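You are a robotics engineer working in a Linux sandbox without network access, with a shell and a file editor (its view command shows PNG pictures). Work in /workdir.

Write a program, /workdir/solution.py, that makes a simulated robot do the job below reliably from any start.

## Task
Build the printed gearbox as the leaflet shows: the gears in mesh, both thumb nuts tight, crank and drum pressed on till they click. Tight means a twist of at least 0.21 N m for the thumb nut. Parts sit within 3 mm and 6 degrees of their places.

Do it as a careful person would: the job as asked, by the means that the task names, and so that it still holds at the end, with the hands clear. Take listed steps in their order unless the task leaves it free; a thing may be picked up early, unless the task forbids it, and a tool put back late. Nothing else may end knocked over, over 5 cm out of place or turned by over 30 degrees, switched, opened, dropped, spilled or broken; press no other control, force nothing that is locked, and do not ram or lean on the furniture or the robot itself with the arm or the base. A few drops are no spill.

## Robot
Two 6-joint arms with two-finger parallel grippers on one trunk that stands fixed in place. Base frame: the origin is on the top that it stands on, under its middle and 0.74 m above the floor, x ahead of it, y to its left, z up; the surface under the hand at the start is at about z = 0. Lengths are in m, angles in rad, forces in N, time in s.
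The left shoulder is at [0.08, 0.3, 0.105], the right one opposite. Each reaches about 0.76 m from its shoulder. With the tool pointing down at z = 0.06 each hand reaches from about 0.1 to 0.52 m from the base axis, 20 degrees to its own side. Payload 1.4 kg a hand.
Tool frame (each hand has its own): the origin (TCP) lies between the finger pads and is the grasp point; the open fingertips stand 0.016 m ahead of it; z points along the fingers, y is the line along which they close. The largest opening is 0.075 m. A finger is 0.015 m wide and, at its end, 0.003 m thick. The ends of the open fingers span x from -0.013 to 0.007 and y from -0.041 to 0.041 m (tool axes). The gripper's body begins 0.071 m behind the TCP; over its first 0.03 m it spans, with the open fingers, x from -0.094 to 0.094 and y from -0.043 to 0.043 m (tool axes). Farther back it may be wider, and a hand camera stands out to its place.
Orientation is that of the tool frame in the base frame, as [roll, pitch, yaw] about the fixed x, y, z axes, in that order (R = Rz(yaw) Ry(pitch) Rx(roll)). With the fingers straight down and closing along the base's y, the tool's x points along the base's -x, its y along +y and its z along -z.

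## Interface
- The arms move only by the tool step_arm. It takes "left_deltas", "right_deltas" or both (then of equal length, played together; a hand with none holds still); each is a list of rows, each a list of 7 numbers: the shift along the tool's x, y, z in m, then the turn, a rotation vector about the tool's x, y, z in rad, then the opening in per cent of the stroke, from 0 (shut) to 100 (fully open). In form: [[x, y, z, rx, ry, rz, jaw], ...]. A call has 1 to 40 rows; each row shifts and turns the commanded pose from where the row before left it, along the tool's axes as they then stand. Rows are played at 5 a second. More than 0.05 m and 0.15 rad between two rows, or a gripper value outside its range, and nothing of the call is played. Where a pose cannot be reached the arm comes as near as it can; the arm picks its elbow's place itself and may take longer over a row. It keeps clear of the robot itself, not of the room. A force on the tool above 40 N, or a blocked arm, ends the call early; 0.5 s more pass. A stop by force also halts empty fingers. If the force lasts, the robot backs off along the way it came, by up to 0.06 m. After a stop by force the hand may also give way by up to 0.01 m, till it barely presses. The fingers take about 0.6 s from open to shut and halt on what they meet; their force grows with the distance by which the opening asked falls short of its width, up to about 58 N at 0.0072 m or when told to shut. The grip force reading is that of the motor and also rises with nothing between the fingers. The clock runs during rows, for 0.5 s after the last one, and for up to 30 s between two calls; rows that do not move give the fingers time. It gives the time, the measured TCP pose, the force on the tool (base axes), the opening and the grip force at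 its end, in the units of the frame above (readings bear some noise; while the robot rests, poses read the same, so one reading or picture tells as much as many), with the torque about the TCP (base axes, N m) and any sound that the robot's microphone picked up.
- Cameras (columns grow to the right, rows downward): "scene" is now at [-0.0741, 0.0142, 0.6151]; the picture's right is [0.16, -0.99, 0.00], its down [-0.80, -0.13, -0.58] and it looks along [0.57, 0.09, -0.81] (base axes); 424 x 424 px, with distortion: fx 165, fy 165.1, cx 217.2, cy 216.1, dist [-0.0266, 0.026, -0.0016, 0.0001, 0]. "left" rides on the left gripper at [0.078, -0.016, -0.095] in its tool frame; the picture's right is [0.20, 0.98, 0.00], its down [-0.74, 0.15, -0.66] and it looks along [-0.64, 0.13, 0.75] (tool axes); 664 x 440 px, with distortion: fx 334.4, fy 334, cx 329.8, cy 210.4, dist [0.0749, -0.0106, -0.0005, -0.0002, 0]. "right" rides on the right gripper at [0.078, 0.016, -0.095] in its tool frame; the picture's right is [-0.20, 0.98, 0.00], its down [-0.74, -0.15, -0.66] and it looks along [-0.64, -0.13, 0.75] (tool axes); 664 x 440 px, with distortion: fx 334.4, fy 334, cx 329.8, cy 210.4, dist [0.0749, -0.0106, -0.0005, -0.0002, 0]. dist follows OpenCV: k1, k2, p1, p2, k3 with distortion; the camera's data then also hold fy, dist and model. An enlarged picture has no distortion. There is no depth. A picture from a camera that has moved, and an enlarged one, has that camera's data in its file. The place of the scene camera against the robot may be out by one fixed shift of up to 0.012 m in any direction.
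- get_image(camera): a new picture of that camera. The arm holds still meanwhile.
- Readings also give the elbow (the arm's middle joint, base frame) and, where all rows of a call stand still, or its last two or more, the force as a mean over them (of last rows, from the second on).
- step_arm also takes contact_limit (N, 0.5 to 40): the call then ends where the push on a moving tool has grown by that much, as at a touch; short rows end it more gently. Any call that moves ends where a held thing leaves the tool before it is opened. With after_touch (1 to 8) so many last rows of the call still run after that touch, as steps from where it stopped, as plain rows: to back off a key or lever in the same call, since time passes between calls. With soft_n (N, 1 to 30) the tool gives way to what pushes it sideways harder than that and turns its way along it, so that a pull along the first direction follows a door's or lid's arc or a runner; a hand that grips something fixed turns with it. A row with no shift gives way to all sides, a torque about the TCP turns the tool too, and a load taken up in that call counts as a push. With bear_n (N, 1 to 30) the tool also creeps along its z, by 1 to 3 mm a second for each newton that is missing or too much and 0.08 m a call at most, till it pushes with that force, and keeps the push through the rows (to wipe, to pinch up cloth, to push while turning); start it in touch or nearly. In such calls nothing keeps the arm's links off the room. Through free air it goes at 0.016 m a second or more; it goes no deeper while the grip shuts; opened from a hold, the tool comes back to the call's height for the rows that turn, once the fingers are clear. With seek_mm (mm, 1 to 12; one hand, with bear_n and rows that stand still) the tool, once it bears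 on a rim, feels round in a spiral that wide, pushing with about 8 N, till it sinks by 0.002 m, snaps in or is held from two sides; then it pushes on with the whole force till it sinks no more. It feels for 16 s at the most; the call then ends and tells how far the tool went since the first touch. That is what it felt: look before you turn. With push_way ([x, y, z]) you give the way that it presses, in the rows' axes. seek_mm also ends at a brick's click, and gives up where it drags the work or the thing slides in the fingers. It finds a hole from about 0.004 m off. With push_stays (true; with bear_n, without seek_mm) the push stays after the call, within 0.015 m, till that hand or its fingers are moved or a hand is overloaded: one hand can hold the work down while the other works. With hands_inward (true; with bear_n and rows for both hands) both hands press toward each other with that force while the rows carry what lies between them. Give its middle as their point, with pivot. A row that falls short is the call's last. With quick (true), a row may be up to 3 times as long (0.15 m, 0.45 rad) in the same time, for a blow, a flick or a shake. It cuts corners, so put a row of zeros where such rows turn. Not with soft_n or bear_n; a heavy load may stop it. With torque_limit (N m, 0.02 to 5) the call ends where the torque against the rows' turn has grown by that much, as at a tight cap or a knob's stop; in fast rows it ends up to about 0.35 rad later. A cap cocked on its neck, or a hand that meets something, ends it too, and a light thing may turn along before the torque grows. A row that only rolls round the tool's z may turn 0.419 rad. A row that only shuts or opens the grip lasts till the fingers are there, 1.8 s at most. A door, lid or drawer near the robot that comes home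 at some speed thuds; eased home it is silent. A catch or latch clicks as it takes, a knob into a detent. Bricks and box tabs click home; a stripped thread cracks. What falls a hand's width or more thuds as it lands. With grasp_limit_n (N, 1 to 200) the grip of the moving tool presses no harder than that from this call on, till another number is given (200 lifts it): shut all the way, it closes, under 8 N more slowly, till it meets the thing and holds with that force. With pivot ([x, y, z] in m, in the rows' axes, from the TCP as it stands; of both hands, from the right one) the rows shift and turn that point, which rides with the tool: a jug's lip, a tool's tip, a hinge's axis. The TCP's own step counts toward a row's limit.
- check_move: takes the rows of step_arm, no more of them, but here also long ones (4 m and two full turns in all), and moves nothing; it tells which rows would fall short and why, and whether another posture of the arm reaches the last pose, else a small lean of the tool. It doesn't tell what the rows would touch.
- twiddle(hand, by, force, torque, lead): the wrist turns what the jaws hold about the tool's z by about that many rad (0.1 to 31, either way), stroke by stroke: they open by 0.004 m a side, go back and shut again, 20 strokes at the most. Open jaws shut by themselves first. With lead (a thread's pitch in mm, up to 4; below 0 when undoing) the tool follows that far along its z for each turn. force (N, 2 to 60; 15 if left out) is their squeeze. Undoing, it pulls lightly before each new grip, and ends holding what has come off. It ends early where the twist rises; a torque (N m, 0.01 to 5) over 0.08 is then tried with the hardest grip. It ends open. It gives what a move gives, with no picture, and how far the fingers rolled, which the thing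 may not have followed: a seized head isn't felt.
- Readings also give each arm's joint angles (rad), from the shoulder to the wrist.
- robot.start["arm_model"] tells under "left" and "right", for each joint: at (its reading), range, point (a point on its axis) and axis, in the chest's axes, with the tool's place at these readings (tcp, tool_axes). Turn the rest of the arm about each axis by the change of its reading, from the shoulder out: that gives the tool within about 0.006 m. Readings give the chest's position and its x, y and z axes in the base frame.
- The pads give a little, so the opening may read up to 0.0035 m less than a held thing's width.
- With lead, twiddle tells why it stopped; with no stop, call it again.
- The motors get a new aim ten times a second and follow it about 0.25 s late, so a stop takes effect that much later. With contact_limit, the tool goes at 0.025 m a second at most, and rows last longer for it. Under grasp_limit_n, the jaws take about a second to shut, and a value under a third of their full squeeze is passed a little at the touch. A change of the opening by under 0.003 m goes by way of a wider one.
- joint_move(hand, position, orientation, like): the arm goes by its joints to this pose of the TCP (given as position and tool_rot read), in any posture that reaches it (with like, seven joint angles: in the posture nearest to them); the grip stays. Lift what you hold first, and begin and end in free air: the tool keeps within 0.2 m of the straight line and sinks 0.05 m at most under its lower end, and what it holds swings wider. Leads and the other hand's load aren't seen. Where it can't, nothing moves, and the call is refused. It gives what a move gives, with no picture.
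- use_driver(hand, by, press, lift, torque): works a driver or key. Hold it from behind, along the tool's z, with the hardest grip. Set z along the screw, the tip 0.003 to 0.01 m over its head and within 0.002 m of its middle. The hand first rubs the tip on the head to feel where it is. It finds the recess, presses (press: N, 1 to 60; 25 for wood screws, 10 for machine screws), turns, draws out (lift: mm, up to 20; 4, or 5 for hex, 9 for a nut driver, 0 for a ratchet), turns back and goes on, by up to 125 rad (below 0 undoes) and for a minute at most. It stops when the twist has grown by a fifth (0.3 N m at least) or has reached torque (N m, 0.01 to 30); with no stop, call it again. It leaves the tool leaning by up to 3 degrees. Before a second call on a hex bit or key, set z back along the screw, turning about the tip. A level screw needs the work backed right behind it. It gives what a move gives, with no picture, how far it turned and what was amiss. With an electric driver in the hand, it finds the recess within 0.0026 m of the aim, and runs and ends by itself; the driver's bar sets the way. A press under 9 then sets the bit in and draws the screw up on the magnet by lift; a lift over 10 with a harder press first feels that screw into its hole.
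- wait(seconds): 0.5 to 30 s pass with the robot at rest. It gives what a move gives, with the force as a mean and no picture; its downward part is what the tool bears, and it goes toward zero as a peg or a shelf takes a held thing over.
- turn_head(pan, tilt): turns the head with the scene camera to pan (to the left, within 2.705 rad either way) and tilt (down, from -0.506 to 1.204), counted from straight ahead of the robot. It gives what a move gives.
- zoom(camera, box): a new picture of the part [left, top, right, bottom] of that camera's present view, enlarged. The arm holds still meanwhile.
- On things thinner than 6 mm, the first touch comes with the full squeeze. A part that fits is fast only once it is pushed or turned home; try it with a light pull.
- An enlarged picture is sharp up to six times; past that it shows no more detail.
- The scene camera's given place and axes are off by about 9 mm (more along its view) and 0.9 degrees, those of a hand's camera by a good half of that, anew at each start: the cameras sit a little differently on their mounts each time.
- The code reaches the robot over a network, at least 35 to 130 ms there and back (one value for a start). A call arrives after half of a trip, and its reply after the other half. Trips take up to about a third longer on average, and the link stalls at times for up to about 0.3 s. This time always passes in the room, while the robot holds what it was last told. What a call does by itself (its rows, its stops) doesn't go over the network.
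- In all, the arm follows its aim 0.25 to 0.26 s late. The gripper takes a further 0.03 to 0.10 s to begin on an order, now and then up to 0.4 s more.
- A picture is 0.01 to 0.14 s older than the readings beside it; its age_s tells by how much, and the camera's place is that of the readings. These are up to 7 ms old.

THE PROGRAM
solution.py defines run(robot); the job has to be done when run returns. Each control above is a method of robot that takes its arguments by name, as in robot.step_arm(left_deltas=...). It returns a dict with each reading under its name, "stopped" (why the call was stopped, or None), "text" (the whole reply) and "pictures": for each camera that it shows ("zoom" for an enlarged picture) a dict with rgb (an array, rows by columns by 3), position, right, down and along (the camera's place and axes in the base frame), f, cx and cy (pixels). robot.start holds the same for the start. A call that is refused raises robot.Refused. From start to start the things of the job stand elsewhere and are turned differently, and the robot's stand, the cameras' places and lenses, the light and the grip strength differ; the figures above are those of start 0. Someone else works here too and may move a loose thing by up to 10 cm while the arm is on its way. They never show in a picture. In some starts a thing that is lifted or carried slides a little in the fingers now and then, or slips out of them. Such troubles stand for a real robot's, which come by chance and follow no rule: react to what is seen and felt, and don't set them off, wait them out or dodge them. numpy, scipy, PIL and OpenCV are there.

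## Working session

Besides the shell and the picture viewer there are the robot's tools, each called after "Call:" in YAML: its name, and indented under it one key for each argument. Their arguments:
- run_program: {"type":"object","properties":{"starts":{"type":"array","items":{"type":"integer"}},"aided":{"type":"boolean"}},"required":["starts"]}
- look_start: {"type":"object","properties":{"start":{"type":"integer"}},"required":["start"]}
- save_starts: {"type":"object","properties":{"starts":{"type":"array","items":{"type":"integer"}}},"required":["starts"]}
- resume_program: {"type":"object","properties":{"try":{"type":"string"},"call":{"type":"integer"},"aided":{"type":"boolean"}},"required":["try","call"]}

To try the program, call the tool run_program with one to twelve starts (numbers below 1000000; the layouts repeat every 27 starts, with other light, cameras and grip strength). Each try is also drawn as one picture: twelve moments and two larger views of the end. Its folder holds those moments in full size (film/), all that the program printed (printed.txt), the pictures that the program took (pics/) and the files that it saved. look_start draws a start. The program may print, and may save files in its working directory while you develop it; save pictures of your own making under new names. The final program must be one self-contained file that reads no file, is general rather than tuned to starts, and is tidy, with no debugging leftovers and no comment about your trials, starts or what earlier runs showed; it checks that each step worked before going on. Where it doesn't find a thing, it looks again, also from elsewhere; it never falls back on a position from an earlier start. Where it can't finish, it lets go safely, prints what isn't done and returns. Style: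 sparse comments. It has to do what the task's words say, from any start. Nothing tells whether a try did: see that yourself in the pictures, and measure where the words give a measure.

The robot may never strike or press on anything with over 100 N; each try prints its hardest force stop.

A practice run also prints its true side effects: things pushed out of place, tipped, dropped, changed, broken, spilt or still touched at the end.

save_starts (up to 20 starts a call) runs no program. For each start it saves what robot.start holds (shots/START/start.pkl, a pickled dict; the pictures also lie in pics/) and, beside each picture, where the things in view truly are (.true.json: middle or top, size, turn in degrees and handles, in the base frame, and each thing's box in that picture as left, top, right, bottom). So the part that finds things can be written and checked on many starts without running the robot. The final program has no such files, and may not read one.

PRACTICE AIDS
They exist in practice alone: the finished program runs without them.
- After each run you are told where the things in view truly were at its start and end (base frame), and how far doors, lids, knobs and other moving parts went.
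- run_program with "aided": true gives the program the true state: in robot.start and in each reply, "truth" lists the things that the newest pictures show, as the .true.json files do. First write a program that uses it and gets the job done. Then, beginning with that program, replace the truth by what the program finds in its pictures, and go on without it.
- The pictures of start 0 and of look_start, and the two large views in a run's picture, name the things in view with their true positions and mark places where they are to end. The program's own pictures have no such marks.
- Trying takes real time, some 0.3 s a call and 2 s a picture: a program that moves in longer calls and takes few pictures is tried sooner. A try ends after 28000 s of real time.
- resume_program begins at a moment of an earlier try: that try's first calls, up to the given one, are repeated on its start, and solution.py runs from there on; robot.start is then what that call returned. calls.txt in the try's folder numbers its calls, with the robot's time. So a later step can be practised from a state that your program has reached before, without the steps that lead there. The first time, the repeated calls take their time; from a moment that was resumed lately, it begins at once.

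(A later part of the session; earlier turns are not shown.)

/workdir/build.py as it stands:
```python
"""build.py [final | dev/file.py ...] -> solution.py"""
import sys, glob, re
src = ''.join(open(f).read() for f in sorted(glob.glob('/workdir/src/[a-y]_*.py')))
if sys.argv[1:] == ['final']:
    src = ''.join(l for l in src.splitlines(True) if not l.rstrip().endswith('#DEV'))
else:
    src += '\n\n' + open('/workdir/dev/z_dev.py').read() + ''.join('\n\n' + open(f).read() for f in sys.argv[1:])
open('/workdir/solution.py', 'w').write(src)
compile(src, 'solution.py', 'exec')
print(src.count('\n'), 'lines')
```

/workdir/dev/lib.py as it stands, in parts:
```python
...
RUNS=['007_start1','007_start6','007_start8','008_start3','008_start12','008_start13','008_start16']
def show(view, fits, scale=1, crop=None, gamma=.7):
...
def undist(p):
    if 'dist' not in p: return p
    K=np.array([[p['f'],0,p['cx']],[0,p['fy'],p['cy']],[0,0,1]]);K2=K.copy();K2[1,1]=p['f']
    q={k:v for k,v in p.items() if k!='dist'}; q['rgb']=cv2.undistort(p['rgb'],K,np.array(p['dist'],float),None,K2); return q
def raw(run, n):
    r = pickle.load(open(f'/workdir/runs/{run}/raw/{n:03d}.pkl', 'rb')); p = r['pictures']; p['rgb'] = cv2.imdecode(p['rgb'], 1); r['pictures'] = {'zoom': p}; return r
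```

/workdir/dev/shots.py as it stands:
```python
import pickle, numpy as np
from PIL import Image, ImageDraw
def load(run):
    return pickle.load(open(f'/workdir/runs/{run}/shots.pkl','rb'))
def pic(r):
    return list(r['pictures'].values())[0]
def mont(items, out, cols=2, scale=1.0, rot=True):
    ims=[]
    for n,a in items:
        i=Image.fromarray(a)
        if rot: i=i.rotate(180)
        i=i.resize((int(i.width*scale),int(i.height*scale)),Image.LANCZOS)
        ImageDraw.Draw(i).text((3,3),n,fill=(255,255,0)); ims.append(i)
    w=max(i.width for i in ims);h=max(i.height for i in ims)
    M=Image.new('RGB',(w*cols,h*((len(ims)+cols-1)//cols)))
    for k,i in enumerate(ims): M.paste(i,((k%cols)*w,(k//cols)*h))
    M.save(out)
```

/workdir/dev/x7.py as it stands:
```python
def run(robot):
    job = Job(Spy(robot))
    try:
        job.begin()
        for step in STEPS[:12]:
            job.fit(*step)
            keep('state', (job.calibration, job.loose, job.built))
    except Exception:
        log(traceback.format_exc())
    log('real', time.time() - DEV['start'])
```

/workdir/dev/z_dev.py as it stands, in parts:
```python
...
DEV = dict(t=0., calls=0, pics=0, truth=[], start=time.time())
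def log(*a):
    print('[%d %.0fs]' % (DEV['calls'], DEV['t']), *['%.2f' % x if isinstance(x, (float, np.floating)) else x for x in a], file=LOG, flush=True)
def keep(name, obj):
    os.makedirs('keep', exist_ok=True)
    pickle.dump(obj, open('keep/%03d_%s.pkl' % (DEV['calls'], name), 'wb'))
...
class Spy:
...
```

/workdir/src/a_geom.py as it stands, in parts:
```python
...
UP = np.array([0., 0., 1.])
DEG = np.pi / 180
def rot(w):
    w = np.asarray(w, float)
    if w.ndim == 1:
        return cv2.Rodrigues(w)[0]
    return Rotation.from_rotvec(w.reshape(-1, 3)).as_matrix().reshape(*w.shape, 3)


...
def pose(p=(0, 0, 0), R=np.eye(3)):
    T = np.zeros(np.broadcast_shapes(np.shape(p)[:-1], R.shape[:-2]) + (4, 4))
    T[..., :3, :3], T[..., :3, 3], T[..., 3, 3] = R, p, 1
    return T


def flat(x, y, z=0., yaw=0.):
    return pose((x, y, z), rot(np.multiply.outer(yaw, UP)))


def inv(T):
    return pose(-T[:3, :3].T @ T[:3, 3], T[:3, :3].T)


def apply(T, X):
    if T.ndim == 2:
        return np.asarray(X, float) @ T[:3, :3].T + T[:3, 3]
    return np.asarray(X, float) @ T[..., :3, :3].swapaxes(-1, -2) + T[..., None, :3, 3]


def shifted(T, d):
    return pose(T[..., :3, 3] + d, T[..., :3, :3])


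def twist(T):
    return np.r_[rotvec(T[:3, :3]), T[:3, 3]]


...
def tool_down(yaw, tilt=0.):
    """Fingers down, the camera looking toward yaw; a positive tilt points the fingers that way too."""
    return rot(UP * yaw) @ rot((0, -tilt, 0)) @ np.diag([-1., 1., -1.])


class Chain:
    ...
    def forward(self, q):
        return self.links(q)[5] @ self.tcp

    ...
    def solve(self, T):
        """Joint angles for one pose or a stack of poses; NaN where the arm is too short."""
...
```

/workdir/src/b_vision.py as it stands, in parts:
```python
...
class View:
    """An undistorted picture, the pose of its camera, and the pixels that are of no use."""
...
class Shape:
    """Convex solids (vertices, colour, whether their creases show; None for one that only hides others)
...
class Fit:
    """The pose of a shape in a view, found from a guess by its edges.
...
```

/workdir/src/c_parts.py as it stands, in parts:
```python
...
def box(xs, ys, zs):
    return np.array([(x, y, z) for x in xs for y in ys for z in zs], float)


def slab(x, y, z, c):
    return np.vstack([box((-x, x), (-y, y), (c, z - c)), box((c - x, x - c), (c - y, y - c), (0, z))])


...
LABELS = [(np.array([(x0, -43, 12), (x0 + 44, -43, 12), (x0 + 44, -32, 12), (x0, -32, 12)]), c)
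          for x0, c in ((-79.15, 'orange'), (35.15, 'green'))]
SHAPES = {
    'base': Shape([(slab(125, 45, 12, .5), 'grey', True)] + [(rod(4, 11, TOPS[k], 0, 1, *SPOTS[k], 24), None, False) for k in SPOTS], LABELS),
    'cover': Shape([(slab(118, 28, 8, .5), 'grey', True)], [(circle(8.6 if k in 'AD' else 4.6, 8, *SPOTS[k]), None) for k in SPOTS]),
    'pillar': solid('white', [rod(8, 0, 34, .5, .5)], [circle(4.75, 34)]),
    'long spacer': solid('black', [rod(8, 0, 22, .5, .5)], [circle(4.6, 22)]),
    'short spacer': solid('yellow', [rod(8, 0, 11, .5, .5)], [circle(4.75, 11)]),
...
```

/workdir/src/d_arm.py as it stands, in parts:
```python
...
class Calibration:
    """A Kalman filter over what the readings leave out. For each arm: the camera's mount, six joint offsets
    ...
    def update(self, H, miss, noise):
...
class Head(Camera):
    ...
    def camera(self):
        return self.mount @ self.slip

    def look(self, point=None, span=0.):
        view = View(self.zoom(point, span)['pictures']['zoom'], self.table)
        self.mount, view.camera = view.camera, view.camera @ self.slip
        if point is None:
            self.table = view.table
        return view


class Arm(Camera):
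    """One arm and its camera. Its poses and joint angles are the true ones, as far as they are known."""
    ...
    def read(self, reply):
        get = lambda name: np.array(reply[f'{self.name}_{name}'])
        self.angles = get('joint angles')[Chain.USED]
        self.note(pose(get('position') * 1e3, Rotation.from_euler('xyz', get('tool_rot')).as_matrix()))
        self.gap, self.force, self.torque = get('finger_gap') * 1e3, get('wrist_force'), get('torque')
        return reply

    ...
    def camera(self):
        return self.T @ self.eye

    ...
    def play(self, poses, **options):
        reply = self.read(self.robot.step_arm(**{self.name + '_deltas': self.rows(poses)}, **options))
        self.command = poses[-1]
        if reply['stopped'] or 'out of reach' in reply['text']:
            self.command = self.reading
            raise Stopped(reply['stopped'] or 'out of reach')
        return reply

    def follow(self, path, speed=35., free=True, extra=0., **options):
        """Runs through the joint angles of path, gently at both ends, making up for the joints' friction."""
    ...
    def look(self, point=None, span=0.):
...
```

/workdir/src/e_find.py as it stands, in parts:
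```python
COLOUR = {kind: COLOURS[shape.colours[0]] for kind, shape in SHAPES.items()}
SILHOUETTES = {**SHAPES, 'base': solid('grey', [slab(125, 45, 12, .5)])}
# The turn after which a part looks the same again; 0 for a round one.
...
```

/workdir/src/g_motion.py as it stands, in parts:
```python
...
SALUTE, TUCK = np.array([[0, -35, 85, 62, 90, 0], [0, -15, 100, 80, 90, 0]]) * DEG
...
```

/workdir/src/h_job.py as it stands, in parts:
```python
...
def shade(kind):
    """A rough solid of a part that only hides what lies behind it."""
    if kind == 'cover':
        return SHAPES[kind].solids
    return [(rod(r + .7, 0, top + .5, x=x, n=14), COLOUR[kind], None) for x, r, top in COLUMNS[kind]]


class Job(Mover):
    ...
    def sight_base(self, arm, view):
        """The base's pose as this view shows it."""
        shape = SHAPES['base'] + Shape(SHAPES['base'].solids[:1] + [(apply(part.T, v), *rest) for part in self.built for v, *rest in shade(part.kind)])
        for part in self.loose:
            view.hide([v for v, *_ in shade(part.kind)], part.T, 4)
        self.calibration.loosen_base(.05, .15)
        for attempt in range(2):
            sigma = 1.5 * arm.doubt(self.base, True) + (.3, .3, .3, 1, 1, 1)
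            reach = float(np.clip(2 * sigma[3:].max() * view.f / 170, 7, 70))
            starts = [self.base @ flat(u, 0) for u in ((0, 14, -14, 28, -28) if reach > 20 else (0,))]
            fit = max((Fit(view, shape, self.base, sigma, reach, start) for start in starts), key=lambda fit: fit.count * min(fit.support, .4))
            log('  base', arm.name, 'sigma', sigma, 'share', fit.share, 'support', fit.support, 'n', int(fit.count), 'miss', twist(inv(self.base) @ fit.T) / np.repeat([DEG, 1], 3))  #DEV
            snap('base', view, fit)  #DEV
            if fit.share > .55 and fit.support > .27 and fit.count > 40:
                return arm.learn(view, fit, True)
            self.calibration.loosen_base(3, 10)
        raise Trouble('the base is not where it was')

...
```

View /workdir/pics/a.png

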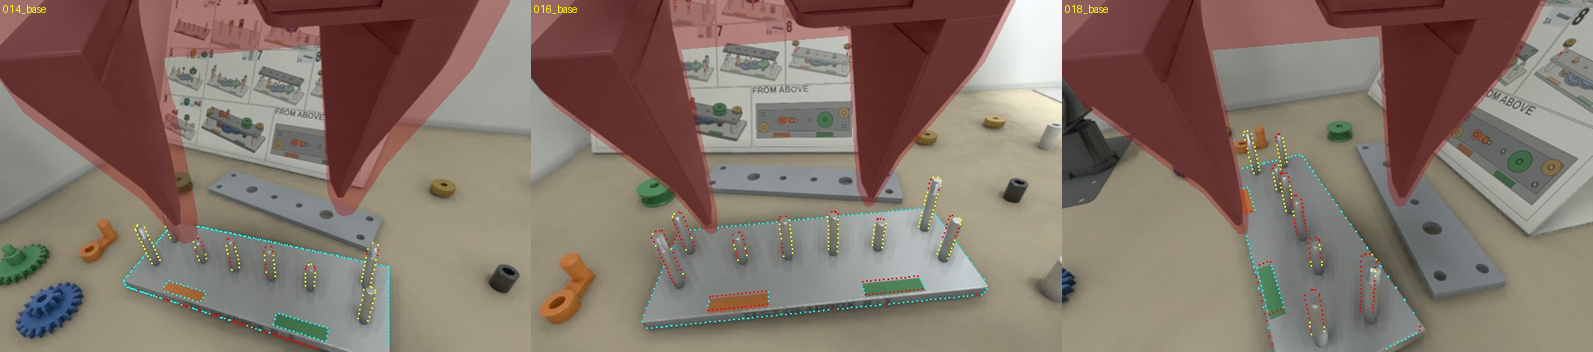

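```bash
cd /workdir && python3 - <<'E'
p='src/h_job.py'; s=open(p).read()
s=s.replace("""        shape = SHAPES['base'] + Shape(SHAPES['base'].solids[:1] + [(apply(part.T, v), *rest) for part in self.built for v, *rest in shade(part.kind)])
""","""        shape = Shape(SHAPES['base'].solids + [(apply(part.T, v), *rest) for part in self.built for v, *rest in shade(part.kind)], LABELS)
""")
open(p,'w').write(s)
E
cat > /tmp/t.py <<'E'
import sys; sys.path.insert(0,'/workdir/dev')
from lib import *
items=[]
for n in (16,18):
    v=View(pic(raw('012_start0',n))); B=flat(308,67,0,-85*DEG)
    T=v.camera@inv(pose((77.99,16.19,-95.98),rot(np.array([34.38,-27.95,-74.76])*DEG)))
    fits=[Fit(v,SHAPES['base'],B,(4,4,4,20,20,20),r,B@flat(u,0)) for u in (0,14,-14,28,-28) for r in (60,30)]
    f=max(fits,key=lambda f:f.count); print(f.share,f.support,f.count,twist(inv(B)@f.T),np.sqrt(np.diag(f.cover)))
    f=Fit(v,SHAPES['base'],f.T,(4,4,4,20,20,20),5);print(f.share,f.support,f.count,twist(inv(B)@f.T))
    im=show(v,[f],2.4); items.append((str(n),im[:600,200:1400] if n==16 else im[:640,400:1200]))
mont(items,'/workdir/pics/a.png',2,.85)
E
python3 /tmp/t.py
```

```text
0.69042736 0.4781434539678771 264.2236 [ 0.02 -0.02 -0.    3.17  6.75  7.92] [0.   0.   0.   0.11 0.21 0.24]
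0.69275355 0.4861211595411443 263.82947 [ 0.02 -0.02 -0.    3.17  6.74  7.93]
0.717011 0.35910696269356807 170.53249 [-0.01 -0.02  0.    4.46  0.08  3.36] [0.   0.   0.   0.39 0.14 0.41]
0.7029264 0.355537793409033 167.66782 [-0.01 -0.02  0.    4.5   0.07  3.41]
```

View /workdir/pics/a.png

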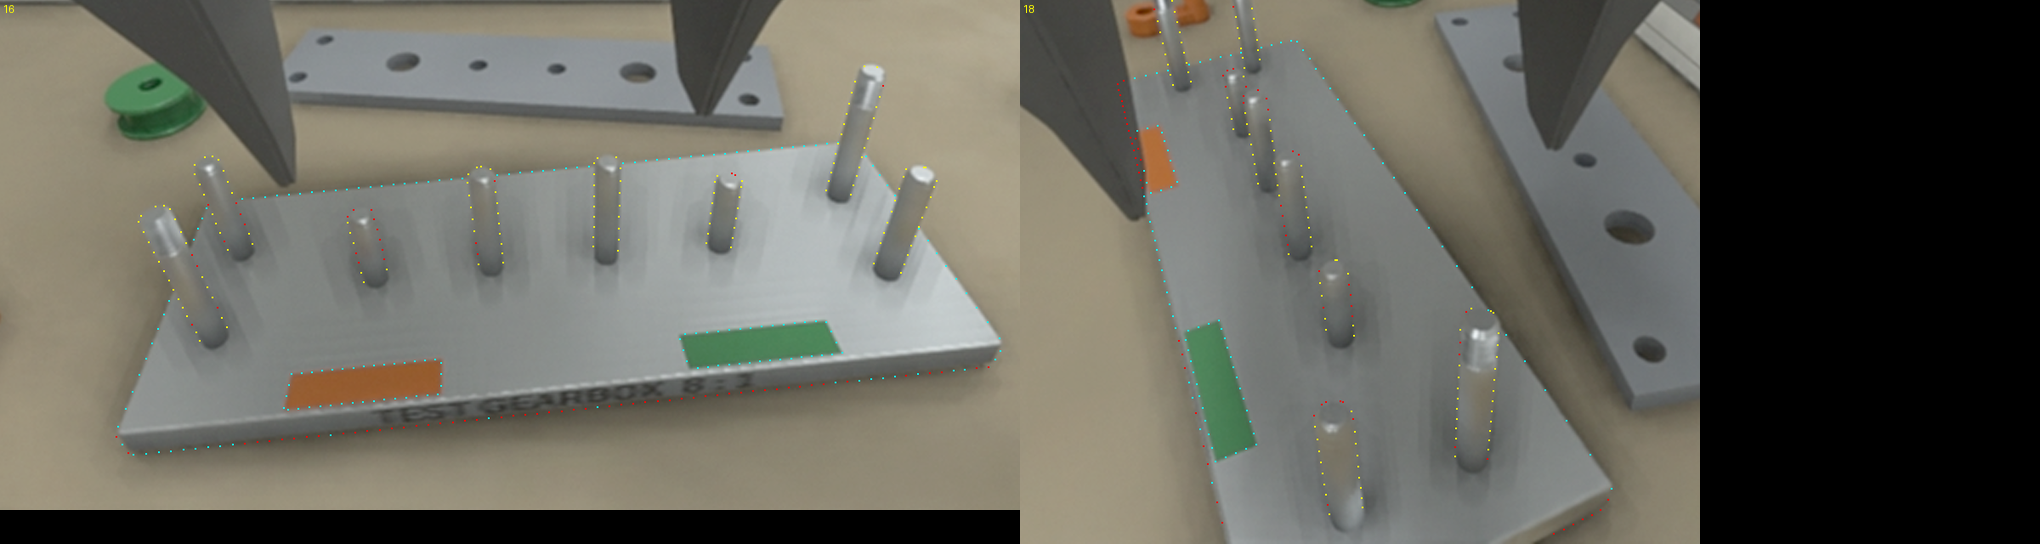

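```bash
cd /workdir && cat > /tmp/t.py <<'E'
import sys; sys.path.insert(0,'/workdir/dev')
from lib import *
def shape(z0,c0,c1):
    return Shape([(np.vstack([box((-125,125),(-45,45),(z0+c0,12-c1)),box((c0-125,125-c0),(c0-45,45-c0),[z0]),box((c1-125,125-c1),(c1-45,45-c1),[12])]),'grey',False)]+SHAPES['base'].solids[1:],LABELS)
sets={'s0':[(pic(raw('012_start0',n)),flat(308,67,0,-85*DEG)) for n in (14,16,18)]}
for run in RUNS[:5]:
    S=load(run); sets[run]=[(undist(pic(r)),r['B']) for n,r in S if n=='base' and 'small' not in r][::3]
for name,L in sets.items():
    V=[]
    for p,B in L:
        v=View(p); f=max([Fit(v,SHAPES['base'],B,(4,4,4,20,20,20),r,B@flat(u,0)) for u in (0,14,-14,28,-28) for r in (60,)],key=lambda f:f.count); V.append((v,f.T))
    out=[]
    for z0,c0,c1 in ((0,.5,.5),(0,1,1),(0,1.5,1.5),(0,1.5,.5),(1,.5,.5),(1.5,.1,.1),(1,.1,.1),(2,.1,.1)):
        sh=shape(z0,c0,c1); F=[Fit(v,sh,T,(4,4,4,20,20,20),4) for v,T in V]
        out.append('%.0f/%.2f'%(np.mean([f.count for f in F]),np.mean([np.minimum(np.abs(f.miss),1.2)[f.colour>=0].mean() for f in F])))
    print(name,out)
E
python3 /tmp/t.py
```

```text
s0 ['198/0.42', '200/0.44', '217/0.44', '210/0.42', '210/0.42', '209/0.42', '199/0.44', '220/0.36']
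007_start1 ['175/0.36', '171/0.37', '172/0.38', '174/0.36', '174/0.36', '175/0.37', '176/0.37', '176/0.36']
007_start6 ['150/0.37', '152/0.41', '153/0.45', '150/0.36', '150/0.36', '151/0.39', '152/0.38', '153/0.38']
007_start8 ['191/0.31', '195/0.28', '193/0.29', '195/0.28', '195/0.28', '195/0.32', '195/0.32', '196/0.30']
008_start3 ['197/0.35', '195/0.35', '197/0.36', '198/0.35', '198/0.35', '198/0.36', '197/0.37', '199/0.36']
008_start12 ['164/0.47', '168/0.45', '172/0.48', '170/0.46', '170/0.46', '169/0.48', '166/0.50', '169/0.48']
```

```bash
cd /workdir && python3 - <<'E'
p='src/c_parts.py'; s=open(p).read()
s=s.replace("""def slab(x, y, z, c):
    return np.vstack([box((-x, x), (-y, y), (c, z - c)), box((c - x, x - c), (c - y, y - c), (0, z))])""","""def slab(x, y, z, c0=.5, c1=.5):
    return np.vstack([box((c - x, x - c), (c - y, y - c), [h]) for c, h in ((c0, 0), (0, c0), (0, z - c1), (c1, z))])""")
s=s.replace("slab(125, 45, 12, .5), 'grey', True","slab(125, 45, 12, 1.7), 'grey', False").replace("slab(118, 28, 8, .5)","slab(118, 28, 8)")
open(p,'w').write(s)
p='src/e_find.py'; s=open(p).read()
s=s.replace("slab(125, 45, 12, .5)","slab(125, 45, 12)")
open(p,'w').write(s)
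p='src/h_job.py'; s=open(p).read()
s=s.replace("fit.support > .27","fit.support > .22")
open(p,'w').write(s)
E
python3 build.py dev/x7.py
```

```text
1383 lines
```

Call:
run_program:
  starts: [0]
  aided: true

```text
start 0: the program ran to its end; ended at 116 s after 68 calls; force stops 0; side effects: none; picture: runs/013_start0/film.png
truly, at the start (base frame, m): gearbox base middle [0.308, 0.067, 0.033], turned -85.0 degrees; pillar middle [0.174, -0.022, 0.017], turned 95.0 degrees; pillar middle [0.492, -0.255, 0.017], turned 125.0 degrees; pillar middle [0.276, -0.111, 0.017], turned -2.0 degrees; pillar middle [0.343, -0.207, 0.017], turned 146.0 degrees; short spacer middle [0.208, -0.254, 0.006], turned 43.0 degrees; long spacer middle [0.387, -0.148, 0.011], turned 50.0 degrees; double gear middle [0.205, 0.237, 0.011], turned -8.0 degrees; double gear middle [0.098, 0.067, 0.011], turned 64.0 degrees; output gear middle [0.227, 0.329, 0.017], turned -158.0 degrees; gearbox cover middle [0.43, 0.08, 0.004], turned 81.0 degrees; thumb nut middle [0.568, -0.228, 0.007], turned 61.0 degrees; thumb nut middle [0.523, -0.107, 0.007], turned -130.0 degrees; crank middle [0.281, 0.263, 0.015], turned 4.0 degrees; winding drum middle [0.414, 0.249, 0.009], turned 68.0 degrees; burnt hot end middle [0.435, -0.365, 0.007], turned -90.0 degrees
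truly, at the end (base frame, m): gearbox base middle [0.308, 0.067, 0.033], turned -85.0 degrees; pillar middle [0.174, -0.022, 0.017], turned 95.0 degrees; pillar middle [0.276, -0.111, 0.017], turned -2.0 degrees; pillar middle [0.343, -0.207, 0.017], turned 146.0 degrees; short spacer middle [0.208, -0.254, 0.006], turned 43.0 degrees; long spacer middle [0.313, 0.01, 0.023], turned 121.0 degrees; double gear middle [0.205, 0.237, 0.011], turned -8.0 degrees; double gear middle [0.098, 0.067, 0.011], turned 64.0 degrees; input pinion middle [0.148, 0.334, 0.028], turned 12.0 degrees; output gear middle [0.227, 0.329, 0.017], turned -158.0 degrees; gearbox cover middle [0.43, 0.08, 0.004], turned 81.0 degrees; thumb nut middle [0.523, -0.107, 0.007], turned -130.0 degrees; crank middle [0.281, 0.263, 0.015], turned 4.0 degrees; winding drum middle [0.414, 0.249, 0.009], turned 68.0 degrees; gearbox leaflet middle [0.61, 0.191, 0.133], turned -95.0 degrees
```

```bash
cd /workdir && cut -c1-250 runs/013_start0/log.txt | head -110
```

```text
[12 7s] base from afar (308.7 55.4 0.0 yaw -85.7 lean 0.0) truth [308.  67.  33.] yaw -85.0 tilt 0
[12 7s]   travel right stops 2 leeway 46.00 rise 1 1
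[14 16s]   base right sigma [ 5.2  6.   5.8 40.6 39.2 35.8] share 0.89 support 0.46 n 199 miss [ 0.6 -1.2  0.3 -2.   4.6  4.7]
[14 16s]   travel right stops 2 leeway 46.00 rise 1 1
[16 20s]   base right sigma [0.9 0.9 0.7 3.3 3.3 4.4] share 0.87 support 0.57 n 296 miss [ 0.3 -0.1  0.1 -1.7 -0.3  2.1]
[16 20s]   travel right stops 2 leeway 34.32 rise 1 1
[18 24s]   base right sigma [1.  1.  0.6 3.2 3.7 3. ] share 0.86 support 0.45 n 165 miss [-0.7  0.5  0.3  1.2 -0.8  0. ]
[18 24s]   travel right stops 2 leeway 33.77 rise 1 1
[19 29s]   travel left stops 2 leeway 46.00 rise 1 1
[21 32s]   base left sigma [ 5.4  5.9  5.8 37.5 36.  32. ] share 0.96 support 0.67 n 191 miss [-0.8 -1.8  1.   0.9 -9.9  5.7]
[21 32s]   travel left stops 2 leeway 46.00 rise 1 1
[23 36s]   base left sigma [1.  1.  0.7 3.3 3.7 3.1] share 0.92 support 0.67 n 270 miss [-0.2  0.5  0.2 -1.3 -0.8 -1.3]
[23 36s]   travel left stops 2 leeway 46.00 rise 1 1
[25 41s]   base left sigma [1.  1.  0.6 3.  3.  5.2] share 0.97 support 0.63 n 183 miss [ 0.2 -0.3 -0.5 -0.2  0.2 -0.7]
[25 41s]   stock winding drum 0.92 (417.3 249.5 0.0 yaw -0.8 lean 0.0) truth [414. 249.   9.] err [3.3 0.5 0. ] yaw 68.0 tilt 0
[25 41s]   stock cover 0.90 (431.7 79.5 0.0 yaw 81.3 lean 0.0) truth [430.  80.   4.] err [ 1.7 -0.5  0. ] yaw 81.0 tilt 0
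[25 41s]   stock thumb nut 0.88 (570.9 -230.0 0.0 yaw 2.6 lean 0.0) truth [ 568. -228.    7.] err [ 2.9 -2.   0. ] yaw 61.0 tilt 0
[25 41s]   stock thumb nut 0.87 (526.5 -108.3 0.0 yaw 5.7 lean 0.0) truth [ 523. -107.    7.] err [ 3.5 -1.3  0. ] yaw -130.0 tilt 0
[25 41s]   stock double gear 0.86 (99.4 66.6 0.0 yaw 19.4 lean 0.0) truth [98. 67. 11.] err [ 1.4 -0.4  0. ] yaw 64.0 tilt 0
[25 41s]   stock double gear 0.85 (207.3 237.6 0.0 yaw 19.4 lean 0.0) truth [205. 237.  11.] err [2.3 0.6 0. ] yaw -8.0 tilt 0
[25 41s]   stock long spacer 0.84 (388.6 -149.1 0.0 yaw 0.4 lean 0.0) truth [ 387. -148.   11.] err [ 1.6 -1.1  0. ] yaw 50.0 tilt 0
[25 41s]   stock crank 0.83 (271.5 262.3 0.0 yaw 4.3 lean 0.0) truth [281. 263.  15.] err [2.5 0.2 0. ] yaw 4.0 tilt 0
[25 41s]   stock output gear 0.83 (229.5 330.1 0.0 yaw -4.9 lean 0.0) truth [227. 329.  17.] err [2.5 1.1 0. ] yaw -158.0 tilt 0
[25 41s]   stock pillar 0.80 (494.8 -256.6 0.0 yaw -1.3 lean 0.0) truth [ 492. -255.   17.] err [ 2.8 -1.6  0. ] yaw 125.0 tilt 0
[25 41s]   stock pillar 0.80 (174.7 -22.4 0.0 yaw -0.4 lean 0.0) truth [174. -22.  17.] err [ 0.7 -0.4  0. ] yaw 95.0 tilt 0
[25 41s]   stock short spacer 0.78 (288.4 -232.1 0.0 yaw 0.5 lean 0.0) truth [ 287. -231.    6.] err [ 1.4 -1.1 -0.5] yaw 118.0 tilt 0
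[25 41s]   stock short spacer 0.78 (208.6 -255.0 0.0 yaw -2.3 lean 0.0) truth [ 208. -254.    6.] err [ 0.6 -1.  -0.5] yaw 43.0 tilt 0
[25 41s]   stock pillar 0.68 (343.8 -207.9 0.0 yaw -0.6 lean 0.0) truth [ 343. -207.   17.] err [ 0.8 -0.9  0. ] yaw 146.0 tilt 0
[25 41s]   stock pillar 0.67 (276.8 -111.4 0.0 yaw -0.1 lean 0.0) truth [ 276. -111.   17.] err [ 0.8 -0.4  0. ] yaw -2.0 tilt 0
[25 41s]   stock input pinion 0.38 (150.3 334.3 0.0 yaw 16.2 lean 0.0) no truth
[25 41s] STEP long spacer D right cost 1.42 tilt 8.00 (388.6 -149.1 0.0 yaw 0.4 lean 0.0)
[25 41s]   travel left stops 2 leeway 46.00 rise 1 1
[26 66s]   travel right stops 2 leeway 30.00 rise 1 6
[28 70s]   sight long spacer score 0.37 share 0.68 moved [-2.4  3.5 -2.5] (386.2 -145.6 -2.5 yaw 1.0 lean 0.2)
[28 70s]   at (386.6 -145.4 -1.6 yaw 1.0 lean 0.0) truth [ 387. -148.   11.] err [-0.4  2.6 -1.6] yaw 50.0 tilt 0
[34 77s]   grasp miss [-2.   0.5 -0.3]
[35 78s]   gap 13.80 of 16
[36 80s]   travel right stops 3 leeway 29.91 rise 6 6
[38 85s]   held long spacer share 0.83 n 78 support 0.47 moved [-0.6 -0.3 -0.8  0.4  0.4  0.7] sd [0.2 0.2 2.3 0.1 0.  0.1] truth [311.   9.  62.] err [ 0.1 -0.4  0.2] yaw 118.0 tilt 1
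[39 85s]   base right sigma [0.7 0.7 0.6 2.4 2.5 2.4] share 0.83 support 0.45 n 139 miss [-0.4 -0.1  0.2 -0.6 -2.  -0.1]
[44 91s]   over [ 1.9  0.5 35.9]
[45 92s]   lower 22.00 [-1.4 -0.7 28.4] F [ 0.1  1.4 19.8]
[47 94s]   held long spacer share 0.84 n 75 support 0.42 moved [ 0.4 -0.  -1.4 -0.8  1.1  0.4] sd [0.2 0.2 2.2 0.1 0.  0.1] truth [311.  12.  63.] err [ 2.4 -0.3  0.9] yaw 119.0 tilt 1
[48 94s]   base right sigma [0.6 0.6 0.5 2.1 2.2 2.2] share 0.79 support 0.46 n 134 miss [-0.3 -0.  -0.1  0.9  0.4  0. ]
[53 100s]   over [-0.2 -0.4 33.5]
[54 101s]   lower 22.00 [-1.7 -2.1 28.5] F [-0.3  1.1 20.3]
[56 102s]   held long spacer share 0.83 n 74 support 0.45 moved [-0.   0.  -0.8 -0.2  1.   0. ] sd [0.2 0.2 2.3 0.1 0.  0.1] truth [312.  12.  64.] err [ 2.5 -0.1  0.1] yaw 120.0 tilt 1
[57 102s]   base right sigma [0.5 0.5 0.5 2.  2.  2. ] share 0.77 support 0.39 n 120 miss [-0.2 -0.  -0.2  0.9  0.5 -0.1]
[62 108s]   over [ 0.1  1.9 35.4]
[63 110s]   lower 22.00 [ 0.2 -0.7 19.8] F [0.9 0.  1.5]
[64 111s]   lower 11.00 [-1.8  0.5  9.3] F [1.  0.  1.7]
[65 112s]   lower -2.00 [-0.5 -1.2 -0.2] F [ 1.   3.  12.1]
[68 116s]   base right sigma [0.5 0.5 0.5 1.9 1.9 1.9] share 0.82 support 0.45 n 149 miss [-0.2 -0.1  0.2 -0.  -2.1  0.9]
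[68 116s]   seated long spacer share 0.82 off [ 0.1 -0.  -3.6  0.3  0.5 -0.8] truth [313.  10.  23.] err [1.2 1.1 0.8] yaw 121.0 tilt 0
[68 116s] Traceback (most recent call last):
  File "solution.py", line 1380, in run
    keep('state', (job.calibration, job.loose, job.built))
    ~~~~^^^^^^^^^^^^^^^^^^^^^^^^^^^^^^^^^^^^^^^^^^^^^^^^^^
  File "solution.py", line 1331, in keep
    pickle.dump(obj, open('keep/%03d_%s.pkl' % (DEV['calls'], name), 'wb'))
    ~~~~~~~~~~~^^^^^^^^^^^^^^^^^^^^^^^^^^^^^^^^^^^^^^^^^^^^^^^^^^^^^^^^^^^^
_pickle.PicklingError: Can't pickle <class '<run_path>.Calibration'>: import of module '<run_path>' failed

[68 116s] real 159.68
```

```bash
cd /workdir && cat > dev/x8.py <<'E'
def run(robot):
    robot = Spy(robot); cal = Calibration(); a = Arm(robot, 'left', cal); D = []
    q0 = a.chain.solve(pose((300, 120, 110), tool_down(-.6, .1)))
    a.follow([TUCK, q0])
    def go(qs, tag, picture=False):
        a.play(list(a.chain.forward(np.array(qs)))); rec = dict(tag=tag, cmd=np.array(qs), q=a.angles.copy(), F=a.force, tq=a.torque)
        if picture:
            a.look(); rec.update(q2=a.angles.copy(), n=DEV['calls'])
        D.append(rec)
    w = np.array([1, 1.5, -1.5, 2, 3, 3]) * DEG
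    go([q0 - w * 2, q0 - w * 1.5, q0 - w * 1, q0 - w * .8], 'pre')
    for k in list(range(-15, 10)) + list(range(10, -16, -1)): go([q0 + w * k * .05], 'stair', k % 3 == 0)
    rng = np.random.default_rng(0)
    for rows in (1, 3, 6):
        for i in range(8):
            q = a.chain.solve(shifted(a.chain.forward(q0), rng.uniform(-2, 2, 3) * (i > 2)))
            go([q - w * 1.2] * 3 + [q - w * 1.2 * (1 - (k + 1) / rows) for k in range(rows)], 'uni%d' % rows, rows == 3)
    keep('D', D)
E
python3 build.py dev/x8.py
```

```text
1391 lines
```

Call:
run_program:
  starts: [0]

```text
start 0: the program ran to its end; ended at 101 s after 103 calls; force stops 0; side effects: none; picture: runs/014_start0/film.png
truly, at the start (base frame, m): gearbox base middle [0.308, 0.067, 0.033], turned -85.0 degrees; pillar middle [0.174, -0.022, 0.017], turned 95.0 degrees; pillar middle [0.492, -0.255, 0.017], turned 125.0 degrees; pillar middle [0.276, -0.111, 0.017], turned -2.0 degrees; pillar middle [0.343, -0.207, 0.017], turned 146.0 degrees; short spacer middle [0.208, -0.254, 0.006], turned 43.0 degrees; long spacer middle [0.387, -0.148, 0.011], turned 50.0 degrees; double gear middle [0.205, 0.237, 0.011], turned -8.0 degrees; double gear middle [0.098, 0.067, 0.011], turned 64.0 degrees; output gear middle [0.227, 0.329, 0.017], turned -158.0 degrees; gearbox cover middle [0.43, 0.08, 0.004], turned 81.0 degrees; thumb nut middle [0.568, -0.228, 0.007], turned 61.0 degrees; thumb nut middle [0.523, -0.107, 0.007], turned -130.0 degrees; crank middle [0.281, 0.263, 0.015], turned 4.0 degrees; winding drum middle [0.414, 0.249, 0.009], turned 68.0 degrees; burnt hot end middle [0.435, -0.365, 0.007], turned -90.0 degrees
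truly, at the end (base frame, m): gearbox base middle [0.308, 0.067, 0.033], turned -85.0 degrees; pillar middle [0.174, -0.022, 0.017], turned 95.0 degrees; pillar middle [0.492, -0.255, 0.017], turned 125.0 degrees; pillar middle [0.276, -0.111, 0.017], turned -2.0 degrees; pillar middle [0.343, -0.207, 0.017], turned 146.0 degrees; short spacer middle [0.208, -0.254, 0.006], turned 43.0 degrees; long spacer middle [0.387, -0.148, 0.011], turned 50.0 degrees; double gear middle [0.205, 0.237, 0.011], turned -8.0 degrees; double gear middle [0.098, 0.067, 0.011], turned 64.0 degrees; output gear middle [0.227, 0.329, 0.017], turned -158.0 degrees; gearbox cover middle [0.43, 0.08, 0.004], turned 81.0 degrees; thumb nut middle [0.568, -0.228, 0.007], turned 61.0 degrees; thumb nut middle [0.523, -0.107, 0.007], turned -130.0 degrees; crank middle [0.281, 0.263, 0.015], turned 4.0 degrees; winding drum middle [0.414, 0.249, 0.009], turned 68.0 degrees; burnt hot end middle [0.435, -0.365, 0.007], turned -90.0 degrees
```

```bash
cd /workdir && cat > /tmp/t.py <<'E'
import sys; sys.path.insert(0,'/workdir/dev')
from lib import *
D=pickle.load(open(glob.glob('/workdir/runs/014_start0/keep/*D.pkl')[0],'rb'))
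q0=D[16]['cmd'][-1]
for d in D:
    if d['tag']=='stair': print('%5.2f'%((d['cmd'][-1]-q0)[0]/DEG), ' '.join('%5.2f'%x for x in (d['q']-q0)/DEG/np.array([1,1.5,-1.5,2,3,3])))
    else: print(d['tag'],' '.join('%5.2f'%x for x in (d['q']-d['cmd'][-1])/DEG), (' later '+' '.join('%5.2f'%x for x in (d['q2']-d['q'])/DEG)) if 'q2' in d else '')
E
python3 /tmp/t.py
```

```text
pre -0.24 -0.10  0.10 -0.54 -0.63 -0.83 
-0.75 -0.93 -0.87 -0.85 -1.00 -0.98 -1.00
-0.70 -0.82 -0.74 -0.69 -0.83 -0.86 -0.95
-0.65 -0.86 -0.74 -0.68 -0.84 -0.88 -0.83
-0.60 -0.82 -0.64 -0.56 -0.74 -0.78 -0.78
-0.55 -0.82 -0.67 -0.57 -0.73 -0.78 -0.78
-0.50 -0.82 -0.67 -0.57 -0.73 -0.78 -0.78
-0.45 -0.62 -0.40 -0.35 -0.60 -0.67 -0.71
-0.40 -0.62 -0.32 -0.24 -0.49 -0.62 -0.62
-0.35 -0.40 -0.33 -0.25 -0.44 -0.57 -0.50
-0.30 -0.44 -0.27 -0.19 -0.38 -0.57 -0.48
-0.25 -0.21 -0.33 -0.23 -0.42 -0.41 -0.41
-0.20 -0.22 -0.32 -0.23 -0.40 -0.37 -0.41
-0.15 -0.21 -0.19 -0.22 -0.32 -0.26 -0.25
-0.10 -0.18 -0.27 -0.29 -0.37 -0.28 -0.24
-0.05 -0.29 -0.27 -0.29 -0.37 -0.27 -0.20
 0.00 -0.17 -0.04 -0.01 -0.14 -0.18 -0.20
 0.05 -0.17 -0.04 -0.01 -0.14 -0.18 -0.20
 0.10 -0.22 -0.04 -0.01 -0.12 -0.18 -0.18
 0.15 -0.11  0.12  0.18  0.04 -0.08 -0.14
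 0.20  0.22  0.19  0.26  0.08  0.12  0.10
 0.25  0.06  0.19  0.27  0.09  0.08  0.09
 0.30  0.13  0.29  0.37  0.18  0.13  0.11
 0.35  0.16  0.32  0.39  0.24  0.17  0.14
 0.40  0.16  0.34  0.43  0.25  0.17  0.14
 0.45  0.16  0.34  0.43  0.25  0.17  0.14
 0.50  0.14  0.45  0.56  0.42  0.26  0.30
 0.45  0.14  0.45  0.56  0.42  0.26  0.30
 0.40  0.33  0.40  0.52  0.40  0.32  0.31
 0.35  0.15  0.42  0.53  0.42  0.32  0.30
 0.30  0.15  0.42  0.53  0.42  0.32  0.30
 0.25  0.29  0.36  0.42  0.39  0.31  0.28
 0.20  0.07  0.32  0.39  0.39  0.28  0.28
 0.15  0.09  0.24  0.23  0.36  0.28  0.29
 0.10  0.12  0.32  0.28  0.43  0.29  0.30
 0.05 -0.09  0.26  0.10  0.22  0.21  0.23
 0.00 -0.15  0.19  0.09  0.20  0.18  0.20
-0.05 -0.10  0.01 -0.04  0.14  0.11  0.09
-0.10 -0.08  0.02 -0.03  0.14  0.11  0.06
-0.15 -0.17 -0.12 -0.11  0.07  0.03  0.03
-0.20 -0.20 -0.10 -0.14  0.03 -0.01  0.02
-0.25 -0.22 -0.17 -0.16 -0.02 -0.08 -0.10
-0.30 -0.25 -0.17 -0.15 -0.02 -0.12 -0.17
-0.35 -0.33 -0.27 -0.36 -0.16 -0.18 -0.18
-0.40 -0.31 -0.27 -0.36 -0.19 -0.18 -0.21
-0.45 -0.53 -0.30 -0.38 -0.21 -0.26 -0.24
-0.50 -0.54 -0.29 -0.37 -0.21 -0.29 -0.28
-0.55 -0.44 -0.37 -0.40 -0.24 -0.37 -0.40
-0.60 -0.48 -0.32 -0.36 -0.21 -0.38 -0.44
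-0.65 -0.57 -0.34 -0.37 -0.24 -0.45 -0.43
-0.70 -0.62 -0.53 -0.55 -0.45 -0.48 -0.48
-0.75 -0.73 -0.56 -0.60 -0.53 -0.56 -0.52
uni1  0.09 -0.12  0.09 -0.86 -0.94 -0.75 
uni1 -0.06 -0.23  0.33 -0.99 -0.97 -0.95 
uni1 -0.14 -0.20  0.16 -0.85 -1.08 -0.98 
uni1  0.09  0.00  0.11 -0.88 -0.80 -0.92 
uni1 -0.17 -0.32  0.28 -0.97 -1.08 -1.00 
uni1 -0.06 -0.10 -0.08 -0.60 -0.85 -0.89 
uni1  0.04 -0.24  0.34 -0.81 -0.78 -0.80 
uni1 -0.02 -0.25  0.35 -0.88 -0.96 -0.85 
uni3 -0.02 -0.37  0.29 -0.70 -0.64 -0.62  later -0.03  0.07 -0.07  0.19  0.18  0.02
uni3 -0.17 -0.24  0.19 -0.67 -0.72 -0.78  later  0.01  0.23 -0.23  0.35  0.04  0.09
uni3 -0.00 -0.35  0.27 -0.64 -0.52 -0.55  later -0.02  0.09 -0.15  0.26  0.18  0.09
uni3 -0.16 -0.47  0.40 -0.76 -0.76 -0.65  later  0.16  0.26 -0.28  0.41  0.24  0.23
uni3 -0.07 -0.08 -0.08 -0.50 -0.83 -0.67  later  0.02  0.05 -0.11  0.22  0.06  0.11
uni3 -0.08 -0.05 -0.09 -0.46 -0.71 -0.63  later -0.02  0.09 -0.14  0.29  0.03  0.02
uni3 -0.20 -0.17  0.26 -0.81 -0.72 -0.75  later -0.03  0.23 -0.27  0.30  0.11  0.11
uni3 -0.40 -0.02 -0.13 -0.35 -0.84 -0.71  later  0.11  0.05 -0.02  0.13  0.20  0.20
uni6 -0.05 -0.45  0.48 -0.74 -0.53 -0.60 
uni6 -0.01 -0.26  0.16 -0.49 -0.40 -0.44 
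uni6 -0.11 -0.06  0.10 -0.41 -0.77 -0.60 
uni6 -0.04 -0.49  0.33 -0.61 -0.53 -0.59 
uni6  0.08 -0.36  0.10 -0.45 -0.51 -0.46 
uni6 -0.03 -0.33  0.05 -0.32 -0.64 -0.52 
uni6  0.25 -0.50  0.27 -0.55 -0.48 -0.18 
uni6  0.15 -0.55  0.29 -0.33 -0.40 -0.40 
```

```bash
cd /workdir && cat > dev/x8.py <<'E'
def run(robot):
    robot = Spy(robot); cal = Calibration(); a = Arm(robot, 'left', cal); D = []
    np.set_printoptions(precision=2)
    q0 = a.chain.solve(pose((300, 120, 170), tool_down(-.6, .1)))
    a.follow([TUCK, q0]); T0 = a.command
    def go(tag, n, f, **kw):
        E = []
        for i in range(n):
            a.play(f(i), **kw); E.append(a.reading[:3, 3] - a.command[:3, 3])
        E = np.array(E); log(tag, 'mean', E.mean(0), 'sd', E.std(0), ' '.join('%.1f,%.1f' % tuple(e[:2]) for e in E))
    go('zero', 5, lambda i: [T0])
    go('tiny', 8, lambda i: [shifted(T0, UP * .05 * (i % 2))])
    go('half', 8, lambda i: [shifted(T0, UP * .5 * (i % 2))])
    go('two', 8, lambda i: [shifted(T0, UP * 2 * (i % 2))])
    go('down1', 8, lambda i: [shifted(T0, UP * z) for z in (10, 10, 5, 0)])
    go('down+still', 8, lambda i: [shifted(T0, UP * z) for z in (10, 10, 5, 0, 0, 0, 0)])
    go('slow', 8, lambda i: [shifted(T0, UP * z) for z in (10, 10, *np.linspace(9, 0, 19))])
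    go('contact', 6, lambda i: [shifted(T0, UP * z) for z in (10, 10, 5, 0)], contact_limit=30)
    for i in range(3):
        A = a.reading; r = a.play([a.command], bear_n=5); log('bear', a.reading[:3, 3] - A[:3, 3], a.reading[:3, 3] - a.command[:3, 3])
        A = a.reading; a.play([a.command]); log('after', a.reading[:3, 3] - A[:3, 3])
        A = a.reading; a.play([shifted(a.command, UP * 5)]); log('up 5', a.reading[:3, 3] - A[:3, 3])
E
python3 build.py dev/x8.py
```

```text
1395 lines
```

Call:
run_program:
  starts: [0]
  aided: true

```text
start 0: the program ran to its end; ended at 112 s after 69 calls; force stops 0; side effects: none; picture: runs/015_start0/film.png
truly, at the start (base frame, m): gearbox base middle [0.308, 0.067, 0.033], turned -85.0 degrees; pillar middle [0.174, -0.022, 0.017], turned 95.0 degrees; pillar middle [0.492, -0.255, 0.017], turned 125.0 degrees; pillar middle [0.276, -0.111, 0.017], turned -2.0 degrees; pillar middle [0.343, -0.207, 0.017], turned 146.0 degrees; short spacer middle [0.208, -0.254, 0.006], turned 43.0 degrees; long spacer middle [0.387, -0.148, 0.011], turned 50.0 degrees; double gear middle [0.205, 0.237, 0.011], turned -8.0 degrees; double gear middle [0.098, 0.067, 0.011], turned 64.0 degrees; output gear middle [0.227, 0.329, 0.017], turned -158.0 degrees; gearbox cover middle [0.43, 0.08, 0.004], turned 81.0 degrees; thumb nut middle [0.568, -0.228, 0.007], turned 61.0 degrees; thumb nut middle [0.523, -0.107, 0.007], turned -130.0 degrees; crank middle [0.281, 0.263, 0.015], turned 4.0 degrees; winding drum middle [0.414, 0.249, 0.009], turned 68.0 degrees; burnt hot end middle [0.435, -0.365, 0.007], turned -90.0 degrees
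truly, at the end (base frame, m): gearbox base middle [0.308, 0.067, 0.033], turned -85.0 degrees; pillar middle [0.174, -0.022, 0.017], turned 95.0 degrees; pillar middle [0.492, -0.255, 0.017], turned 125.0 degrees; pillar middle [0.276, -0.111, 0.017], turned -2.0 degrees; pillar middle [0.343, -0.207, 0.017], turned 146.0 degrees; short spacer middle [0.208, -0.254, 0.006], turned 43.0 degrees; long spacer middle [0.387, -0.148, 0.011], turned 50.0 degrees; double gear middle [0.205, 0.237, 0.011], turned -8.0 degrees; double gear middle [0.098, 0.067, 0.011], turned 64.0 degrees; output gear middle [0.227, 0.329, 0.017], turned -158.0 degrees; gearbox cover middle [0.43, 0.08, 0.004], turned 81.0 degrees; thumb nut middle [0.568, -0.228, 0.007], turned 61.0 degrees; thumb nut middle [0.523, -0.107, 0.007], turned -130.0 degrees; crank middle [0.281, 0.263, 0.015], turned 4.0 degrees; winding drum middle [0.414, 0.249, 0.009], turned 68.0 degrees; burnt hot end middle [0.435, -0.365, 0.007], turned -90.0 degrees
```

```bash
cd /workdir && cut -c1-330 runs/015_start0/log.txt | head -60
```

```text
[6 7s] zero mean [ 1.54 -0.49 -0.49] sd [0.05 0.04 0.05] 1.5,-0.5 1.5,-0.5 1.6,-0.5 1.6,-0.5 1.6,-0.6
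[14 14s] tiny mean [ 1.69 -0.57 -0.47] sd [0.06 0.   0.03] 1.6,-0.6 1.7,-0.6 1.7,-0.6 1.7,-0.6 1.7,-0.6 1.7,-0.6 1.8,-0.6 1.8,-0.6
[22 21s] half mean [ 1.55 -0.98 -0.21] sd [0.24 0.24 0.46] 1.8,-0.6 1.7,-0.9 1.7,-0.9 1.8,-1.0 1.8,-1.0 1.2,-1.5 1.3,-1.1 1.3,-1.1
[30 28s] two mean [ 0.54 -0.92  0.22] sd [0.47 0.5  0.7 ] 1.1,-1.3 1.3,-1.7 0.6,-1.2 0.6,-1.3 0.1,-0.8 0.6,-0.8 -0.3,0.0 0.5,-0.5
[38 39s] down1 mean [-1.64  1.02  0.02] sd [0.27 0.38 0.39] -1.5,0.5 -1.5,0.4 -1.4,1.2 -1.8,1.0 -2.1,1.5 -1.9,1.5 -1.3,0.9 -1.4,0.9
[46 55s] down+still mean [-1.59  1.63 -0.28] sd [0.33 0.45 0.34] -1.7,0.9 -1.1,1.1 -2.0,1.4 -1.5,2.0 -1.7,1.9 -1.9,2.2 -1.0,2.0 -1.6,1.3
[54 94s] slow mean [1.46 0.36 0.38] sd [1.65 0.86 0.56] -1.8,1.8 0.2,1.2 0.8,0.8 1.3,0.1 2.5,0.1 2.2,0.2 2.9,-0.6 3.8,-1.0
[60 104s] contact mean [3.28 0.28 0.59] sd [0.5  0.36 0.41] 3.4,0.0 3.4,-0.2 3.6,-0.1 3.6,0.5 3.6,0.6 2.2,0.7
[61 105s] bear [ 1.2 -0.8 -1.5] [ 3.38 -0.07 -1.05]
[62 106s] after [ 0.2  0.2 -0.8]
[63 107s] up 5 [ 2.3 -1.6  4.5]
[64 107s] bear [-1.2  0.8 -0.1] [ 4.68 -0.67 -2.45]
[65 108s] after [-0.1  0.  -0.1]
[66 109s] up 5 [ 1.4 -0.8  4.7]
[67 110s] bear [-1.1  0.5 -0.5] [ 4.88 -0.97 -3.35]
[68 111s] after [ 0.   0.  -0.1]
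[69 112s] up 5 [ 0.2 -0.5  2.2]
```

```bash
cd /workdir && sed -n '8,9p;40p' runs/015_start0/calls.txt | cut -c1-400; cat > dev/x8.py <<'E'
def run(robot):
    robot = Spy(robot); cal = Calibration(); a = Arm(robot, 'left', cal); D = []
    np.set_printoptions(precision=2)
    q0 = a.chain.solve(pose((300, 120, 170), tool_down(-.6, .1)))
    a.follow([TUCK, q0]); T0 = a.command
    def go(tag, n, rows):
        E = []
        for i in range(n):
            a.read(robot.step_arm(left_deltas=[[*r, 100] for r in rows])); E.append(twist(inv(T0) @ a.reading) / np.repeat([DEG, 1], 3))
        log(tag, ' | '.join(' '.join('%.1f' % x for x in e) for e in E))
    go('zero', 1, [[0] * 6])
    go('x .04', 4, [[.00004, 0, 0, 0, 0, 0]] * 40)
    go('x -.14', 1, [[-.00014, 0, 0, 0, 0, 0]] * 40)
    go('rz .0004', 4, [[0, 0, 0, 0, 0, .0004]] * 40)
    go('rz -.0014', 1, [[0, 0, 0, 0, 0, -.0014]] * 40)
    go('z .5 x40', 8, [[0, 0, -.0005, 0, 0, 0]] * 20 + [[0, 0, .0005, 0, 0, 0]] * 20)
    go('z 5 x4', 10, [[0, 0, -.005, 0, 0, 0]] * 2 + [[0, 0, .005, 0, 0, 0]] * 2)
    go('z 5 x40', 8, ([[0, 0, -.005, 0, 0, 0]] * 2 + [[0, 0, .005, 0, 0, 0]] * 2) * 10)
E
python3 build.py dev/x8.py
```

```text
8 9.1 s step_arm
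9 9.9 s step_arm
40 43.1 s step_arm
1391 lines
```

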